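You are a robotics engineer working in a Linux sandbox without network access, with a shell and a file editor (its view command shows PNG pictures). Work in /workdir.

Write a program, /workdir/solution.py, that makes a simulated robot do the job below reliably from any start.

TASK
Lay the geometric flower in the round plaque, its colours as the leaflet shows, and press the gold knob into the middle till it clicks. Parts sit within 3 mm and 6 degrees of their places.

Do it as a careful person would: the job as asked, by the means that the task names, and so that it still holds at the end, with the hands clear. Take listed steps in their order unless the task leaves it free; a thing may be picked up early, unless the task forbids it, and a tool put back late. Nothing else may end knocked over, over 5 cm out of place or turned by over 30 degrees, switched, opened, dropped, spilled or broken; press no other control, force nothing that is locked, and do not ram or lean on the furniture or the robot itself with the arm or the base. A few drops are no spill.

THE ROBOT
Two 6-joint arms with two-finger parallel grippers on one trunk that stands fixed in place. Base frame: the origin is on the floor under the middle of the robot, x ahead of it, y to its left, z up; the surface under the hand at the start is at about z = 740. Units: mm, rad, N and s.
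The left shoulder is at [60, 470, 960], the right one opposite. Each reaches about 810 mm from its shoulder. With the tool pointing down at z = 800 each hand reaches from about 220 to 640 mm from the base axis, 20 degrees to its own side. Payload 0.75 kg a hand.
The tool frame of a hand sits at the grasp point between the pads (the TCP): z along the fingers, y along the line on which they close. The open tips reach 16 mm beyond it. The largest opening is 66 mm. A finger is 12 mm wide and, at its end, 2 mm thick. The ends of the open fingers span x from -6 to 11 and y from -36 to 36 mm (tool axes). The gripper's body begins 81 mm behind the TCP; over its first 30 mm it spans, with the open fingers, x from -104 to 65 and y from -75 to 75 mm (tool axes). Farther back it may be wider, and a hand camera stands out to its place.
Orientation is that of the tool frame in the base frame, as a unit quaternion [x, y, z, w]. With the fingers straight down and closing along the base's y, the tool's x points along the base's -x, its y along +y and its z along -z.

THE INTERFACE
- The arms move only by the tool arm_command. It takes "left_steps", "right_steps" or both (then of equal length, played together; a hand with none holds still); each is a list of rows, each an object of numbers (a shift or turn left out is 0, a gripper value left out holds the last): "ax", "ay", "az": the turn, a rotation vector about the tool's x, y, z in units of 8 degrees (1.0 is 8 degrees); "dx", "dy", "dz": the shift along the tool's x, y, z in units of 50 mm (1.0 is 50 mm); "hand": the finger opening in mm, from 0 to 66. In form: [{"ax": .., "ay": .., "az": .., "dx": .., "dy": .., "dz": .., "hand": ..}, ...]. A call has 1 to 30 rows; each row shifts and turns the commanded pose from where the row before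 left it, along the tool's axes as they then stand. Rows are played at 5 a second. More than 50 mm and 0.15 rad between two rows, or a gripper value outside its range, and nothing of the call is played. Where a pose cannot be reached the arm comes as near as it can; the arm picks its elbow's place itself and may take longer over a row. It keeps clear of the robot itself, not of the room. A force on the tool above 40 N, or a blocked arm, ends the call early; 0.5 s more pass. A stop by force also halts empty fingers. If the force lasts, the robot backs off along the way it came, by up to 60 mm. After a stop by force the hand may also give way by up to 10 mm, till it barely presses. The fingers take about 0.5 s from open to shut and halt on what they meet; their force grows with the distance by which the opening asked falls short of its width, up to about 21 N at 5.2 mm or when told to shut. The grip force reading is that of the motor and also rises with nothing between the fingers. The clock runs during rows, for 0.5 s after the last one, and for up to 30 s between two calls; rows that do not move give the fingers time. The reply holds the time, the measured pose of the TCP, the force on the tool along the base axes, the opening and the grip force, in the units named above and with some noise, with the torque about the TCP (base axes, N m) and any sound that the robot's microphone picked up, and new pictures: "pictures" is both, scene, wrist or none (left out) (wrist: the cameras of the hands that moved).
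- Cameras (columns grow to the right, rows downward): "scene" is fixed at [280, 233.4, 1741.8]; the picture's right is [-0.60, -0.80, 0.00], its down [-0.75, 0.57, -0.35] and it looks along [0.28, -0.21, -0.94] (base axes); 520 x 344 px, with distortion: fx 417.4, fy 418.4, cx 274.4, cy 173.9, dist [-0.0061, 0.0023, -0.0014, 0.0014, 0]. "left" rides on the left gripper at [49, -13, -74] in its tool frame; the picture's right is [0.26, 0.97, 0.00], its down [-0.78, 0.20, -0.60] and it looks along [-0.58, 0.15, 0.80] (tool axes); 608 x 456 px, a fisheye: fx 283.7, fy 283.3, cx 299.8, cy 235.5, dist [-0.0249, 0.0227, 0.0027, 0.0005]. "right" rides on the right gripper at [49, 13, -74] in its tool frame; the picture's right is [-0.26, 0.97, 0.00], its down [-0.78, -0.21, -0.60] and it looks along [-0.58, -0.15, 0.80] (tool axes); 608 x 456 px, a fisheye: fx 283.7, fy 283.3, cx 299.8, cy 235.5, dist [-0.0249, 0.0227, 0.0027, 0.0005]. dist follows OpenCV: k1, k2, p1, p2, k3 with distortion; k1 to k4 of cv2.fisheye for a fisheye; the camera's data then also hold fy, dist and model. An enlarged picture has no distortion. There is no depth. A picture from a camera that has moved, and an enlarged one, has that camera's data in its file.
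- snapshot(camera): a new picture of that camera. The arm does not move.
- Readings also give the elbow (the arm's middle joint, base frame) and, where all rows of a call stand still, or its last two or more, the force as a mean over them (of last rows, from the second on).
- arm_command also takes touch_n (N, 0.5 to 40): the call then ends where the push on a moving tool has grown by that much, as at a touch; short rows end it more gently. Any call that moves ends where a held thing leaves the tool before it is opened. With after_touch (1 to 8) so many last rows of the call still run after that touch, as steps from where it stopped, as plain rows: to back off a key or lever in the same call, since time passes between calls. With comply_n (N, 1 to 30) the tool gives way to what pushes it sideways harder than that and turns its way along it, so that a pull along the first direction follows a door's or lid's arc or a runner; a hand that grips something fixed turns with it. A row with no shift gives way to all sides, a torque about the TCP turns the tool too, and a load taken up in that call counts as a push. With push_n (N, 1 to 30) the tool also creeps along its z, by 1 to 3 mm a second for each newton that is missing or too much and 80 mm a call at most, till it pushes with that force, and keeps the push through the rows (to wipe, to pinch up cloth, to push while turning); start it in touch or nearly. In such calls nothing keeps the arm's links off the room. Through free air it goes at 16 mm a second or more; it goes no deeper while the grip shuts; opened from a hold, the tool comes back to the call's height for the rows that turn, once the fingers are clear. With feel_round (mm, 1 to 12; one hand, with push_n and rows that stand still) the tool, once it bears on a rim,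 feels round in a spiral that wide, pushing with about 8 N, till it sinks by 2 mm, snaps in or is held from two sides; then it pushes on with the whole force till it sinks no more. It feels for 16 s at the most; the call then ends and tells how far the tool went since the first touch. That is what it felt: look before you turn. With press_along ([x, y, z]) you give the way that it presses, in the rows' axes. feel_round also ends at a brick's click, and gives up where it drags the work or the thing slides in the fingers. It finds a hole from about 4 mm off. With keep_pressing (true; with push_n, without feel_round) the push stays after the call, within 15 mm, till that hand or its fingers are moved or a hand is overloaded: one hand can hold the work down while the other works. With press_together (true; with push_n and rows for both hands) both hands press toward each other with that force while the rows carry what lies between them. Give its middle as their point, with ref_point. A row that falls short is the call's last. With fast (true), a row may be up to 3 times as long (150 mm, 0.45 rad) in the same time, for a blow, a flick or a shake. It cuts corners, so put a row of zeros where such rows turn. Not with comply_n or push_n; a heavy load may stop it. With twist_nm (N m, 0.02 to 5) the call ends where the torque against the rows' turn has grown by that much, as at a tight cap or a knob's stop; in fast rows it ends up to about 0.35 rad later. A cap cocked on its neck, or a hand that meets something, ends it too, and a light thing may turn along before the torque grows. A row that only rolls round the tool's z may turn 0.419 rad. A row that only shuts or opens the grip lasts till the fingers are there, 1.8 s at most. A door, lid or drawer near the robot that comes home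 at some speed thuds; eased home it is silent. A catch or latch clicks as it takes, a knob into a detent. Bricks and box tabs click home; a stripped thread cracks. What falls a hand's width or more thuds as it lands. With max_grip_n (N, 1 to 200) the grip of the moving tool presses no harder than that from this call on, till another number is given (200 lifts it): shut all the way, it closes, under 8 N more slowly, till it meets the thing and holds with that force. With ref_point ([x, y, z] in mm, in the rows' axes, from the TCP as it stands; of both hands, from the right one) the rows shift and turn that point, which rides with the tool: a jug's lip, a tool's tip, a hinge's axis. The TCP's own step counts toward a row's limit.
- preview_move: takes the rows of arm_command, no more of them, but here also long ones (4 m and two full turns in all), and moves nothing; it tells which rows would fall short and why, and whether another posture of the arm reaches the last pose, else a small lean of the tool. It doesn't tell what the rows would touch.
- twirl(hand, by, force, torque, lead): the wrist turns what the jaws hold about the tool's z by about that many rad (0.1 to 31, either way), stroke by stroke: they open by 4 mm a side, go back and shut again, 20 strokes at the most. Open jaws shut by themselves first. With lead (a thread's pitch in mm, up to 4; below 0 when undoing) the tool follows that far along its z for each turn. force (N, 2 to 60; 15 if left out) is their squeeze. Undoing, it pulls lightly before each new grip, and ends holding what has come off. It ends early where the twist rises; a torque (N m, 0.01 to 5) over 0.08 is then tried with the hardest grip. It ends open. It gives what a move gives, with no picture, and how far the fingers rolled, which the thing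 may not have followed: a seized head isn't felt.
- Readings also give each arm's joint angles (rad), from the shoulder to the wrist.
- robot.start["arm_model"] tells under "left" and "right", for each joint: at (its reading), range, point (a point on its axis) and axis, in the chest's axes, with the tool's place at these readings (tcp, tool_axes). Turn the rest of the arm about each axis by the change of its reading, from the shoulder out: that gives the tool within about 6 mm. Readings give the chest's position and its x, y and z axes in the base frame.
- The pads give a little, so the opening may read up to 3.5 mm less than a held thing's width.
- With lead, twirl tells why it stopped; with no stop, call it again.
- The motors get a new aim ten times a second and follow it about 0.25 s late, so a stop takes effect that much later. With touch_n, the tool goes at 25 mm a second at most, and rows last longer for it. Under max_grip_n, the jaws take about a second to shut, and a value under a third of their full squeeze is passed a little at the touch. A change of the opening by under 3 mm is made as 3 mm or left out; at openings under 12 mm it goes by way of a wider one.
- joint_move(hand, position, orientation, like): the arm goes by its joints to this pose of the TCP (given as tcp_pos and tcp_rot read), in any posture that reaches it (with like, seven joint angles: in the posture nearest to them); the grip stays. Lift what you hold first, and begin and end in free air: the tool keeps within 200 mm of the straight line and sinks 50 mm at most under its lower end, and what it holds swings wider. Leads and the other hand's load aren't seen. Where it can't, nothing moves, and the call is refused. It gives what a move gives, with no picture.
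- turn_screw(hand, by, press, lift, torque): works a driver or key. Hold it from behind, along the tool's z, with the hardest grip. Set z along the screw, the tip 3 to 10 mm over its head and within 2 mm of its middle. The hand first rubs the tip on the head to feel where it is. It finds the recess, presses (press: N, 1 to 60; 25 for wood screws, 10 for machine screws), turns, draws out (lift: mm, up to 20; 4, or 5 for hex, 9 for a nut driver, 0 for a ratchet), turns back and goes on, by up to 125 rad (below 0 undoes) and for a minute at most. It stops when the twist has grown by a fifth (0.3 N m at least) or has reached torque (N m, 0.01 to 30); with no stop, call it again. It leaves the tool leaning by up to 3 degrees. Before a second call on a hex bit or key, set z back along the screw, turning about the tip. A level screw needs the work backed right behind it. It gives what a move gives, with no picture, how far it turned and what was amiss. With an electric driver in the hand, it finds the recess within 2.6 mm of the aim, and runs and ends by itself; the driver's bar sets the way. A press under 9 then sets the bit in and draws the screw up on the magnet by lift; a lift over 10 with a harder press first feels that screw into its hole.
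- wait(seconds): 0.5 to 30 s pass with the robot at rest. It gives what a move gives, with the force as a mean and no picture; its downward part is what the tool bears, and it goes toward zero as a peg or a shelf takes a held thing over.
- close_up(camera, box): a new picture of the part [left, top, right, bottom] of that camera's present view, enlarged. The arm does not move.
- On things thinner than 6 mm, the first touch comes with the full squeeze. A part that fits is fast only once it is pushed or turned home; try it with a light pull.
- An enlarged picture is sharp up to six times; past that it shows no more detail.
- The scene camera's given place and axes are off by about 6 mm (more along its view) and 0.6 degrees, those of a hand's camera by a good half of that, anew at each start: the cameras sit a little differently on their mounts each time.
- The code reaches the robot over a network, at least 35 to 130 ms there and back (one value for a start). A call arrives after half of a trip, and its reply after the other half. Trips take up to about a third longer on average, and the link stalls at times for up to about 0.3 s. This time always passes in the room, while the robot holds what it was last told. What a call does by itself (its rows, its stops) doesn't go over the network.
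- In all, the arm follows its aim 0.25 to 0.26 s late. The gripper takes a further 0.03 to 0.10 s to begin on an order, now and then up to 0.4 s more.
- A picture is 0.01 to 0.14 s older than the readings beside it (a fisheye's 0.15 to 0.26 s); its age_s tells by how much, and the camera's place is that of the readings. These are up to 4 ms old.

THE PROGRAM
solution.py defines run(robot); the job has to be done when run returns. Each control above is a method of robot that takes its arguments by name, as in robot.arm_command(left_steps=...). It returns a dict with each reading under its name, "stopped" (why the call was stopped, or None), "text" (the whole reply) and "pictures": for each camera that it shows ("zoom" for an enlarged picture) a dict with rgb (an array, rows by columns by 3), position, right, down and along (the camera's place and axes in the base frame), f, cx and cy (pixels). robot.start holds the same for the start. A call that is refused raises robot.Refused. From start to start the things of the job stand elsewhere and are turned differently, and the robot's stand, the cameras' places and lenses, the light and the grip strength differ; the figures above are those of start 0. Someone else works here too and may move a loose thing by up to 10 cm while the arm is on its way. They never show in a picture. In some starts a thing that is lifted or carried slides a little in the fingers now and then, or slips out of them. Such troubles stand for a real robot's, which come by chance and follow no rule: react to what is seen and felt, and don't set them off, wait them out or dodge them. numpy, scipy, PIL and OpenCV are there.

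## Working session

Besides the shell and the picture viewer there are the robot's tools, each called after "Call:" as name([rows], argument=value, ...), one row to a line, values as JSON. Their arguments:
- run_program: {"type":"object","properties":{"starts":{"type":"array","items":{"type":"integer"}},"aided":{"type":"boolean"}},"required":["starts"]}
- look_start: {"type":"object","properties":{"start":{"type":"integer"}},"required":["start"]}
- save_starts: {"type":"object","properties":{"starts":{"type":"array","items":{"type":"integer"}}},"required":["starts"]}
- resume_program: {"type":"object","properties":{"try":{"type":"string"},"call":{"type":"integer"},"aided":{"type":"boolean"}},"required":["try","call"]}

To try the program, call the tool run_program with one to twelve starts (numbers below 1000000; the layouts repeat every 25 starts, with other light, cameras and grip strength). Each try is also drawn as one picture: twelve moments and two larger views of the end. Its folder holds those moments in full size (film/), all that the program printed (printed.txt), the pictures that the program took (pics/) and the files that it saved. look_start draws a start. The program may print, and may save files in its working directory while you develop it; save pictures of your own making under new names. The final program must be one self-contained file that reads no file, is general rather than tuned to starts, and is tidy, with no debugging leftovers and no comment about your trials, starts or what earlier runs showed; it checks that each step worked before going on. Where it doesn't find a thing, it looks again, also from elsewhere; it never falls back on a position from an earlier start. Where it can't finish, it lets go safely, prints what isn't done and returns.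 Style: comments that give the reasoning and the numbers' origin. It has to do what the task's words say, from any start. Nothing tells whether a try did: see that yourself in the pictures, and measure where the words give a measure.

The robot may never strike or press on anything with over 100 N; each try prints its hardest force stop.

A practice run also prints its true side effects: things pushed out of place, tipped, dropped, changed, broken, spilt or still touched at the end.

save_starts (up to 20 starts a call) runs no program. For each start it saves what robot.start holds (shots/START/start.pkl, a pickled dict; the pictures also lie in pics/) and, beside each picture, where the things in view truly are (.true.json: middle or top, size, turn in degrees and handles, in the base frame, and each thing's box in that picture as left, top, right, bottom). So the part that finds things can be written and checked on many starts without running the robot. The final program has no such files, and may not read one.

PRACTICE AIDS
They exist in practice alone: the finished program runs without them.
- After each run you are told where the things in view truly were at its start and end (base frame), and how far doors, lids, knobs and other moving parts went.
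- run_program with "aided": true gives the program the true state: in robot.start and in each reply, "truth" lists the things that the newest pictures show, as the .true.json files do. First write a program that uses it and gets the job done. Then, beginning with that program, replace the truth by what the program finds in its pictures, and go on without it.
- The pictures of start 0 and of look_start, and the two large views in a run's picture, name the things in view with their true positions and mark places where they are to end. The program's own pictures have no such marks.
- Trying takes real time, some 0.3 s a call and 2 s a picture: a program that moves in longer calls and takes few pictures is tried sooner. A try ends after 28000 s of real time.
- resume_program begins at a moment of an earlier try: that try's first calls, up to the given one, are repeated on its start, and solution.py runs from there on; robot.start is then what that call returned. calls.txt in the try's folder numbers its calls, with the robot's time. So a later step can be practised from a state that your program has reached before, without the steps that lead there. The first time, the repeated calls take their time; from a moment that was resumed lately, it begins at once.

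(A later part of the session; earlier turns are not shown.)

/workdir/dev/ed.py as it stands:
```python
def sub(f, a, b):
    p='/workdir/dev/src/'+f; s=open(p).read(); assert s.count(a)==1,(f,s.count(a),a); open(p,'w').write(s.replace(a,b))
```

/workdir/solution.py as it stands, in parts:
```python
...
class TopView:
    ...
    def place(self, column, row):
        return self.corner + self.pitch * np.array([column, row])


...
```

```bash
cd /workdir/dev; cat src/40_parts.py
```

```text
# ---------------------------------------------------------------- The parts

PART_HEIGHT, BEVEL = 16.6, 0.25
FREE = 1e3  # the spread of something that is not known


class Kind:
    """A sort of part: an upright prism with its origin in the middle of its bottom, between its flats.

    It looks the same after a turn by 2 pi / turns. sunk is what shows of it above its pocket.
    """

    def __init__(self, name, colour, outline, turns, height=PART_HEIGHT):
        self.name, self.colour, self.outline, self.turns, self.height = name, colour, outline, turns, height
        self.top = lifted(grown(outline, -BEVEL), height)
        self.round = turns > 2
        self.width = np.ptp(outline[:, 1])
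        self.normals = edge_normals(outline)
        if height == PART_HEIGHT:
            self.sunk = type(self)(name, colour, outline, turns, height - POCKET_DEPTH)

    def silhouette(self, eye):
        """Corners of its outline as seen from a point, both in its own frame."""
        facing = ((eye[:2] - self.outline) * self.normals).sum(1) > 0
        corners = []
        for k, (bottom, top) in enumerate(zip(lifted(self.outline), self.top)):
            corners.append(bottom if facing[k - 1] else top)
            if facing[k] != facing[k - 1]:
                corners.append(bottom if facing[k] else top)
        return np.array(corners)

    def edges(self, eye):
        """Points on the edges that show from there, and their directions."""
        corners = self.silhouette(eye)
        sides = zip(corners, np.roll(corners, -1, 0))
        return np.array([(p, unit(b - a)) for a, b in sides for p in along_edge(a, b, 1.5, 1.0)]).transpose(1, 0, 2)


class Knob(Kind):
    """A cylinder with a dome, which is the cap of a ball."""

    DOME, BALL = 4.4, 23.7
    RING = lifted(regular(1.0, 48))

    def edges(self, eye):
        """Its wall mirrors what is around it and hardly shows. The dome's rim shows all round, and tells the tilt."""
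        centre = EZ * (self.height + self.DOME - self.BALL)
        ahead, up = self.RING @ eye, eye[2] - centre[2]
        # Seen from low down, the dome hides its far rim.
        horizon = np.arctan2(ahead, up) + np.arccos(np.minimum(1, self.BALL / np.hypot(ahead, up)))
        slope = np.minimum(horizon, math.asin((self.width / 2 - BEVEL) / self.BALL))[:, None]
        rim = centre + self.BALL * (self.RING * np.sin(slope) + EZ * np.cos(slope))
        foot = self.RING[(ahead > (self.width + np.linalg.norm(eye[:2])) / 2) & (self.height == PART_HEIGHT)]
        return (np.vstack([rim, self.width / 2 * foot]),
                np.vstack([unit(np.roll(rim, -1, 0) - np.roll(rim, 1, 0)), np.cross(EZ, foot)]))


# A petal is half a millimetre smaller all round than its pocket.
SLIM, WIDE = grown(SLIM_POCKET, -0.5), grown(WIDE_POCKET, -0.5)
YELLOW = Kind("yellow petal", "yellow", SLIM, 2)
TEAL = Kind("teal petal", "teal", SLIM, 2)
BLUE = Kind("blue petal", "blue", WIDE, 1)
GREEN = Kind("green petal", "green", WIDE, 1)
KNOB = Knob("gold knob", "yellow", regular(14.05, 32, math.pi / 32), 32)
PETALS = (YELLOW, TEAL, BLUE, GREEN)
KINDS = PETALS + (KNOB,)
SAME_PLACE = SLIM[:, 1].max() * 2 - 1  # two parts cannot lie nearer to each other than a slim petal is wide


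def colour_margin(rgb, white, colour):
    """How far each pixel lies inside a part's range of colour (below 0: outside).

    Ratios of channels don't change with shade. The bounds run between the parts and the nearest
    other things: wood and olive tiles for yellow, the grey-blue table, the pale green tiles.
    """
    r, g, b = np.moveaxis(np.log(rgb / white + 0.04), -1, 0)
    red, blue = r - g, b - g
    bounds = {"yellow": (-blue - 0.75, 3 * red),
              "glint": (-blue - 0.5, 3 * (red - 0.12)),
              "teal": (-red - 0.38, 2 * (0.22 - blue), 3 * (blue + 0.17)),
              "blue": (-red - 0.3, 1.5 * (blue - 0.25)),
              "green": (2 * (-red - 0.06), 2 * (-blue - 0.12), -g - 0.3)}[colour]
    return np.minimum.reduce(bounds).astype(np.float32)


def colour_contrast(rgb, colour):
    """A measure that drops where one passes from such a part to anything around it."""
    weights = {"yellow": (1, 0, -1), "teal": (-1, 1, 0), "blue": (-1, 0, 1), "green": (-1.9, 1.6, -0.2)}[colour]
    return np.log(rgb + 5) @ np.float32(weights)


def colour_mask(view, white, colour):
    rgb = cv2.GaussianBlur(view.rgb, (0, 0), 0.7)
    mask = np.uint8(colour_margin(rgb, white, colour) > 0)
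    if colour == "yellow":  # gold is paler where it mirrors a lamp or the table, but redder than the olive tiles
        mask |= colour_margin(rgb, white, "glint") > 0
    return cv2.morphologyEx(cv2.morphologyEx(mask, cv2.MORPH_CLOSE, np.ones((3, 3))), cv2.MORPH_OPEN, np.ones((3, 3)))


def match_part(view, mask, kind, eye):
    """Best place for a part's silhouette on a mask of its colour: score (1 is a full match), pixel, yaw, drawing."""
    matches = []
    size = int(110 / view.pitch) | 1
    for yaw in np.arange(0, 2 * math.pi / kind.turns, 0.2):
        part = Pose.flat(0, 0, -kind.height / 2, yaw)
        corners = part(kind.silhouette(part.inv()(eye)))
        flat = eye[:2] + (corners[:, :2] - eye[:2]) * eye[2] / (eye[2] - corners[:, 2:])
        drawn = np.zeros((size, size), np.uint8)
        flat -= 0.7 * view.pitch * unit(flat)  # a polygon is drawn with its edge's pixels
        cv2.fillConvexPoly(drawn, np.int32(16 * (flat / view.pitch + size // 2)), 1, 8, 4)
        # Colour just outside counts against a match, or the small knob would fit inside any yellow petal.
        rim = cv2.dilate(drawn, np.ones((7, 7), np.uint8)) - drawn
        weights = (drawn / drawn.sum() - 0.7 * rim / rim.sum()).astype(np.float32)
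        _, score, _, place = cv2.minMaxLoc(cv2.matchTemplate(np.pad(mask, size // 2), weights, cv2.TM_CCORR))
        matches.append((score, place, yaw, drawn))
    return max(matches, key=lambda match: match[0])


def spot_parts(picture, colour, xs, ys, support, pitch=1.2):
    """Rough poses of the parts of one colour in an area: a list of (kind, pose, score)."""
    z = support + 9
    view = TopView(picture, picture.pose.inv() @ Pose.flat(0, 0, z), xs, ys, pitch)
    count, labels, boxes, middles = cv2.connectedComponentsWithStats(colour_mask(view, picture.white, colour))
    found = []
    for k in range(1, count):
        left, top, width, height, _ = boxes[k]
        blob = np.pad(labels[top:top + height, left:left + width] == k, 8).astype(np.float32)
        eye = picture.pose.p - np.r_[view.place(*middles[k]), z]
        # A part covers 600 to 2000 square mm. Those that touch in the picture are taken off their blob one by one.
        while 350 < blob.sum() * pitch ** 2 < 9000:
            matches = [(*match_part(view, blob, kind, eye), kind) for kind in KINDS if kind.colour == colour]
            score, (column, row), yaw, drawn, kind = max(matches, key=lambda match: match[0])
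            if score < 0.45:
                break
            x, y = view.place(left - 8 + column, top - 8 + row)
            found.append((kind, Pose.flat(x, y, z - kind.height / 2, yaw), score))
            half = len(drawn) // 2
            cover = np.zeros(np.add(blob.shape, 2 * half), np.uint8)
            cover[row:row + len(drawn), column:column + len(drawn)] = cv2.dilate(drawn, np.ones((5, 5), np.uint8))
            blob *= 1 - cover[half:-half, half:-half]
    return found


def find_patch(pictures, colour, point, known):
    """The patch of a colour nearest to a point that is none of the known parts: (middle, yaw, width), or None.

    What two pictures from different sides both show in a level plane is a thing's cross-section there.
    """
    plane = Pose.flat(*point)
    views = [TopView(picture, picture.pose.inv() @ plane, (-70, 70), (-70, 70), 1.0) for picture in pictures]
    mask = np.minimum.reduce([colour_mask(view, picture.white, colour) for view, picture in zip(views, pictures)])
    for kind, pose in known:
        outline = plane.inv()(pose(lifted(grown(kind.outline, 3))))[:, :2]
        cv2.fillConvexPoly(mask, np.int32(outline - views[0].corner), 0)
    contours, _ = cv2.findContours(mask, cv2.RETR_EXTERNAL, cv2.CHAIN_APPROX_SIMPLE)
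    patches = [cv2.minAreaRect(contour) for contour in contours if cv2.contourArea(contour) > 220]
    if not patches:
        return None
    middle, (length, width), degrees = min(patches, key=lambda patch: np.linalg.norm(views[0].place(*patch[0])))
    return point + np.r_[views[0].place(*middle), 0], math.radians(degrees + 90 * (width > length)), min(length, width)


def near(expected, frame, spreads):
    """Prior for solve_pose: a pose is near the expected one, within these spreads of shift and turn
    along the axes of a frame. Edge points count as good to 0.3 mm, as their errors go together."""
    jac = 0.3 / np.array(spreads, float)[:, None] * np.kron(np.eye(2), frame.T)

    def rows(pose):
        return jac, jac @ np.r_[expected.p - pose.p, turn_vector(expected.R @ pose.R.T)]
    return rows


def fit_part(picture, kind, pose, reaches, prior):
    """Pose of a part in the camera's frame from its edges, and the share of them that agrees."""
    rgb = picture.rgb.astype(np.float32)
    pixel = np.linalg.norm(pose.p) / picture.focal[0]
    pitch, pad, gap = max(0.1, pixel / 3), 8, 2 if kind.round else 3
    inner, outer = slice(pad - gap, -pad - gap), slice(pad + gap, -pad + gap)
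    miss = good = None
    for reach in reaches:
        eye = pose.inv().p
        points, tangents = kind.edges(eye)
        outward = unit(np.cross(tangents, eye - points))
        count = math.ceil(max(reach, 1.5 * pixel) / pitch) + pad
        steps = pitch * np.arange(-count, count + 1)
        # The mean over a millimetre of edge takes out most of the grain.
        strip = sum(picture.sample(rgb, pose((points + shift * tangents)[:, None] + outward[:, None] * steps[:, None]))
                    for shift in (0, -0.5, 0.5))
        strip = cv2.GaussianBlur(strip / 3, (9, 1), 1.3)
        contrast = colour_contrast(strip, kind.colour)
        drop = contrast[:, inner] - contrast[:, outer]
        # A logarithm moves a blurred edge to its dark side; the plain change of colour does not.
        change = np.linalg.norm(strip[:, inner] - strip[:, outer], axis=2)
        # Just inside the edge the colour has to be the part's, or nearly so: its walls lie in shade.
        own = colour_margin(strip[:, :-2 * pad], picture.white, kind.colour) + 0.3 + 0.05 * kind.round
        response = np.maximum(drop, 0) * change ** (1 if reach < 3 else 0.3) * np.clip(own / 0.3, 0, 1) ** 2
        if kind.round and reach < 3:
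            response, drop = change, np.ones_like(drop)  # the near rim has gold on both sides
        offset, _, k = peak_offsets(response, steps[pad:-pad])
        rows = np.arange(len(k))
        in_picture = strip[rows, k + 2 * pad - 1].sum(1) > 0
        good = in_picture & (k == response.argmax(1))
        good &= (own[rows, k] > 0) & (drop[rows, k] > 0.17) & (change[rows, k] > 3)
        if good.sum() < 12:
            return pose, 0.0
        seen = picture.pixels(pose(points + outward * offset[:, None]))
        slack = 0.15 + 0.5 * max(reach, pixel)
        pose, miss = solve_pose(picture, pose, points, tangents, seen, good * 1.0, slack, prior)
    return pose, float((good & (abs(miss) < max(0.3, 0.7 * pixel))).mean())


def fit_plainly(picture, kind, pose, likely, possible, margin=0.07):
    """Fit under the likely prior, unless the wider one agrees better by a margin.

    A silhouette tells a petal's tilt only to about 3 degrees, so a known tilt is better kept.
    """
    fits = [fit_part(picture, kind, pose, (3, 2.5, 1.5, 1, 0.7, 0.5), prior) for prior in (likely, possible)]
    note('   fits', [(f1((fits[0][0].inv() @ p).p), f1(eul(fits[0][0].inv() @ p)), f2(s)) for p, s in fits][1], f2(fits[0][1]))
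    return fits[fits[1][1] > fits[0][1] + margin]


def search_knob(picture, kind, start, leans, pitch=0.35):
    """Try these leans of the knob at several distances and all shifts within 8 mm; the best poses come first."""
    middle = start(EZ * kind.height)
    facing = Pose(swing(EZ, unit(middle)), middle)
    view = TopView(picture, facing, (-45, 45), (-45, 45), pitch)
    soft = cv2.GaussianBlur(view.rgb, (0, 0), 1.2)
    down, right = np.gradient(np.sqrt(soft + 4), axis=(0, 1))  # the root makes the grain the same in light and shade
    xx, xy, yy = ((a * b).sum(2).ravel() for a, b in ((right, right), (right, down), (down, down)))
    gold = cv2.blur(np.clip(colour_margin(soft, picture.white, kind.colour) / 0.3 + 1, 0, 1), (40, 40)).ravel()
    steps = np.arange(-23, 24)
    shifts = np.stack(np.meshgrid(steps, steps), -1).reshape(-1, 2)

    def pixels(points):
        points = points @ facing.R
        return (points[:, :2] / points[:, 2:] * np.linalg.norm(middle) - view.corner) / pitch

    def under(uv):
        stride = np.array([1, soft.shape[1]])
        return (np.int32(np.round(uv)) @ stride)[:, None] + shifts @ stride

    found = []
    for lean, scale in itertools.product(leans, (0.92, 0.96, 1, 1.04)):
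        pose = Pose(turn(lean) @ start.R, scale * middle) @ Pose(p=-EZ * kind.height)
        points, tangents = kind.edges(pose.inv().p)
        uv = pixels(pose(points))
        tx, ty = unit(pixels(pose(points + 0.1 * tangents)) - uv).T[:, :, None]
        a, b, c = (products[under(uv)] for products in (xx, xy, yy))
        across = np.maximum(a * ty * ty - 2 * b * tx * ty + c * tx * tx, 0)
        # A faint edge counts nearly as much as a strong one, so long as it runs the right way.
        edge = np.maximum(np.sqrt(across) - 2 * np.sqrt(np.maximum(a + c - across, 0)), 0)
        scores = (edge / (edge + 0.035)).mean(0) * gold[under(pixels(middle[None]))[0]]
        found.append((scores.max(), pose.shifted(facing.R[:, :2] @ shifts[scores.argmax()] * pitch * scale)))
    return [pose for _, pose in sorted(found, key=lambda f: -f[0])]


def fit_knob(picture, kind, start, leans, frame, spreads):
    """The best of the likely poses once each is fitted. Seen along its axis, many leans fit: the least is taken."""
    fits = [fit_part(picture, kind, pose, (1.2, 0.9, 0.6, 0.5), near(Pose(pose.R, start.p), frame, spreads))
            for pose in search_knob(picture, kind, start, leans)[:25]]
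    return max(fits, key=lambda fit: fit[1] - 0.3 * (start.inv() @ fit[0]).tilt)


def measure_part(picture, kind, rough):
    """A loose part's pose from a rough one, and the share of its edges that agrees.

    A petal is first held level, which keeps the fit on its track, and then let tilt as over a board's edge.
    Half on a 6 mm board, the small knob leans by up to 25 degrees.
    """
    to_camera = picture.pose.inv()
    pose, base = to_camera @ rough, to_camera.R
    if kind.round:
        grid = itertools.product(np.arange(-4, 5) * 0.1, repeat=2)
        leans = [base @ [a, b, 0] for a, b in grid if math.hypot(a, b) < 0.45]
        pose, share = fit_knob(picture, kind, pose, leans, base, (FREE, FREE, 10, 0.2, 0.2, 0.1))
    else:
        pose, _ = fit_part(picture, kind, pose, (7, 5, 3), near(pose, base, (FREE, FREE, 0.4, 0.01, 0.01, FREE)))
        flat = Pose(base @ turn(EZ * (picture.pose @ pose).yaw), pose.p)
        priors = (near(flat, base, (FREE, FREE, 6, tilt, tilt, FREE)) for tilt in (0.002, 0.2))
        pose, share = fit_plainly(picture, kind, pose, *priors)
    return picture.pose @ pose, share


def measure_held(picture, kind, expected, bumped):
    """A held part's pose in the tool's frame, and the share of its edges that agrees.

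    The pads centre it and keep it upright between them; it can still slide and, above all when bumped, pitch.
    """
    tool = picture.pose.inv() @ picture.tool
    start = tool @ expected
    if kind.round:
        leans = [tool.R[:, 1] * 0.07 * k for k in range(-6, 7)]
        pose, share = fit_knob(picture, kind, start, leans, tool.R, (FREE, 1.5, 10, 0.02, 0.2, 0.1))
    else:
        pose, _ = fit_part(picture, kind, start, (6, 4, 3), near(start, tool.R, (FREE, 0.3, 1, 0.002, 0.005, 0.005)))
        priors = (near(start, tool.R, (FREE, 1.5, 6, 0.002, pitch, 0.05)) for pitch in (0.004, 0.1))
        pose, share = fit_plainly(picture, kind, pose, *priors, margin=-0.04 if bumped else 0.07)
    return tool.inv() @ pose, share


def lies_in(picture, kind, place):
    """Whether the picture shows this kind of part lying level in the pocket with this pose.

    A part in its pocket is within 0.5 mm and 1.5 degrees. The limits leave room for the fit's own error,
    and are still inside the task's 3 mm and 6 degrees.
    """
    to_camera = picture.pose.inv()
    start = to_camera @ place
    # From afar, a blurred edge passes for a change of distance; that is taken out again along the view.
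    loose = 0.7 * (np.linalg.norm(start.p) / 150) ** 2
    prior = near(start, to_camera.R, (FREE, FREE, loose, 0.002, 0.002, 0.1 if kind.round else FREE))
    pose, share = fit_part(picture, kind.sunk, start, (4, 3, 2, 1.2, 0.7, 0.5), prior)
    off, view = start.inv() @ pose, start.inv().p
    aside = np.linalg.norm(off.p - view * off.p[2] / view[2])
    note('seated', kind.name, f1(off.p), f1(eul(off)[2]), f2(share), 'aside', f1(aside))
    keep('seated', pic=picture, name=kind.name, place=place)
    return share > (0.35 if kind.round else 0.55) and aside < 2.5 and (kind.round or abs(off.yaw) < 0.06)
```

```bash
cd /workdir; grep -h -B3 -A8 "ASKEW" runs/05[3-7]_*/notes.txt | grep -E "ASKEW|find |width|TROUBLE|LAY FLAT" | cut -c1-160; sed -n 395,450p runs/057_start117/notes.txt | grep -v " plaque " | cut -c1-160
```

```text
485 find blue petal [452.5, -412.0, 752.9] [0.0, 0.0, -116.0] 0.34
485 find blue petal [452.5, -411.9, 753.1] [0.0, 0.0, -116.1] 0.33
485 ASKEW blue petal [463.6, -407.9, 755.0] 92.1 19.4
494 width 16.0
495 LAY FLAT [405.0, -395.0, 748.0] 0.75 [-137.0, 0.0, -167.8] -22.6
132 find yellow petal [540.2, 244.4, 745.7] [0.0, 0.0, 80.2] 0.0
132 find yellow petal [540.2, 244.4, 745.7] [0.0, 0.0, 80.2] 0.0
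132 ASKEW yellow petal [600.2, 269.4, 755.0] 90.0 18.0
141 width 0.0
141 TROUBLE a yellow petal did not come between the fingers 
395 find green petal [467.0, -284.4, 745.7] [0.0, 0.0, -119.4] 0.0
395 find green petal [467.0, -284.4, 745.7] [-0.0, -0.0, -119.4] 0.0
395 ASKEW green petal [526.5, -301.9, 755.0] 90.0 19.0
404 width 0.0
404 TROUBLE a green petal did not come between the fingers 
103 find yellow petal [487.4, 262.4, 745.7] [0.0, 0.0, 0.0] 0.0
103 find yellow petal [487.4, 262.4, 745.7] [-0.0, 0.0, -0.0] 0.0
103 ASKEW yellow petal [542.4, 233.4, 755.0] 180.0 22.0
112 TROUBLE stopped in row 2 (left hand): the held thing left the tool; the commanded pose is now the measured one 
450 ahead [2.9, 0.9, -8.1] [-0.1, -5.9, 0.1] [0.8, 9.4, -4.9]
451 half  [1.8, 1.3, -7.2] [1.8, 1.3, -5.5] [0.2, -2.6, 0.0] [-4.7, -3.2, 3.4]
452 level [1.5, 1.0, -8.5] [-0.1, 0.4, 0.1] [-3.5, -3.0, 5.2]
457 askew False
457 seated green petal [-0.3, -0.0, -0.5] 0.5 0.89 aside 0.4
457 DRAW [359.7, 20.2, 762.0] 39.1 goal [360.6, 20.0, 762.0] 35.9
459    fits ([-0.4, 3.7, 2.7], [15.1, -5.5, 6.4], 0.87) 0.42
459 find green petal [668.8, -164.1, 744.4] [15.1, -5.5, 109.1] 0.87
459    fits ([-0.4, 3.7, 2.7], [15.1, -5.5, 6.4], 0.87) 0.42
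459 find green petal [668.8, -164.1, 744.4] [15.1, -5.6, 109.1] 0.87
459    fits ([-0.4, 3.7, 2.7], [15.1, -5.5, 6.4], 0.87) 0.42
459 find green petal [668.8, -164.1, 744.4] [15.1, -5.5, 109.1] 0.87
459    fits ([-0.4, 3.7, 2.7], [15.1, -5.5, 6.4], 0.87) 0.42
459 find green petal [668.8, -164.1, 744.4] [15.1, -5.6, 109.1] 0.87
459 PLAN green petal pocket 9 direct False lengthwise True [3.14, 0.77] cost 8.1 opening 66.0
462    fits ([-0.8, 4.5, 2.2], [15.3, -5.4, 8.4], 0.87) 0.38
462 find green petal [668.6, -164.4, 745.0] [15.3, -5.4, 109.0] 0.87
462    fits ([-0.8, 4.5, 2.2], [15.3, -5.4, 8.4], 0.87) 0.38
462 find green petal [668.6, -164.4, 745.0] [15.3, -5.3, 109.0] 0.87
462    fits ([-0.8, 4.5, 2.2], [15.3, -5.3, 8.4], 0.87) 0.38
462 find green petal [668.6, -164.4, 745.0] [15.3, -5.3, 109.0] 0.87
462    fits ([-0.8, 4.5, 2.2], [15.3, -5.4, 8.4], 0.87) 0.38
462 find green petal [668.6, -164.4, 745.0] [15.3, -5.3, 109.0] 0.87
464 pick err [-0.3, 0.6, -1.5]
466 width 54.5
467 STOPPED stopped in row 5 (right hand): the held thing left the tool; the commanded pose is now the measured one
467 TROUBLE stopped in row 5 (right hand): the held thing left the tool; the commanded pose is now the measured one 
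478 seated yellow petal [0.8, 0.2, -2.3] 0.5 0.93 aside 0.2
478 seated teal petal [-2.8, 1.4, 11.4] 0.5 0.84 aside 0.4
478 seated yellow petal [-0.5, 1.3, 6.3] 0.8 0.89 aside 0.3
478 seated teal petal [1.0, 1.0, 5.3] -0.8 0.98 aside 0.3
478 seated yellow petal [3.5, -2.4, 21.2] 0.4 0.84 aside 0.2
478 seated teal petal [0.3, 1.9, -8.4] -0.4 0.98 aside 0.3
478 seated blue petal [0.3, -0.1, -3.0] -0.1 0.98 aside 0.8
478 seated green petal [0.8, -1.7, -7.2] 0.2 0.91 aside 0.9
478 seated blue petal [-0.0, 0.8, 3.3] 0.7 0.95 aside 0.1
478 seated blue petal [-0.3, 0.9, -6.7] -0.3 1.0 aside 0.6
478 seated green petal [-0.3, -0.4, 1.7] 0.1 1.0 aside 0.1
478 UNSURE set()
478 DRAW [359.7, 19.1, 762.0] 39.1 goal [360.6, 20.0, 762.0] 35.9
481    fits ([-2.9, -0.6, 1.5], [-0.6, 12.1, 4.8], 0.9) 0.48
481 find green petal [676.3, -172.9, 744.1] [-0.6, 12.1, -0.2] 0.9
481    fits ([-2.8, -0.6, 1.5], [-0.6, 12.1, 4.8], 0.9) 0.48
481 find green petal [676.2, -172.9, 744.1] [-0.6, 12.1, -0.2] 0.9
481    fits ([-2.9, -0.6, 1.5], [-0.6, 12.1, 4.8], 0.9) 0.47
481 find green petal [676.3, -172.9, 744.1] [-0.6, 12.1, -0.2] 0.9
481    fits ([-2.8, -0.6, 1.5], [-0.6, 12.1, 4.8], 0.9) 0.48
481 find green petal [676.2, -172.9, 744.1] [-0.6, 12.1, -0.2] 0.9
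481 PLAN green petal pocket 9 direct False lengthwise False [3.14, -0.77] cost 5.1 opening 51.9
485    fits ([-1.8, 0.2, -0.5], [0.5, 8.6, 0.7], 0.95) 0.92
485 find green petal [677.3, -174.0, 744.2] [-0.0, 0.0, -0.9] 0.92
487 pick err [-0.8, 1.2, -2.3]
489 width 34.9
490 PUT DOWN [380.0, -245.0, 740.0] right for right
```

```bash
cd /workdir/dev; cp -r src src_057; python3 - <<'E'
from ed import sub
sub('40_parts.py','''    patches = [cv2.minAreaRect(contour) for contour in contours if cv2.contourArea(contour) > 220]
    if not patches:
''','''    patches = [cv2.minAreaRect(contour) for contour in contours if cv2.contourArea(contour) > 220]
    # A petal reaches 29 mm from its patch's middle: farther off than 40 mm, the views' edge may cut it short.
    patches = [patch for patch in patches if np.linalg.norm(views[0].place(*patch[0])) < 40]
    if not patches:
''')
E
python3 build.py clean; awk 'length>120' ../solution.py; python3 und.py; grep -n -E "note\(|keep\(|__import__|f1\(|f2\(|eul\(|open\(|pickle" ../solution.py; wc ../solution.py; cat build.py; cp ../solution.py sol058.py; python3 -m pyflakes ../solution.py 2>&1 | head
```

```text
undefined set() | unknown attrs {'RING', 'DOME', 'BALL'} | unused ['run']
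  2180  14380 105258 ../solution.py
import glob,sys,re
def source(upto=99,extra=(),clean=False):
    fs=[f for f in sorted(glob.glob('/workdir/dev/src/*.py')) if int(f.split('/')[-1][:2])<=upto]
    s='\n\n\n'.join(open(f).read().strip('\n') for f in fs+list(extra))+'\n'
    if clean: s=''.join(l for l in s.splitlines(True) if not re.match(r'\s*(note|keep)\(',l))
    return s
if __name__=='__main__':
    a=sys.argv[1:]
    s=source(clean=True) if a==['clean'] else source(int(a[0]),a[1:])
    compile(s,'solution.py','exec')
    open('/workdir/solution.py','w').write(s)
python3.13: No module named pyflakes
```

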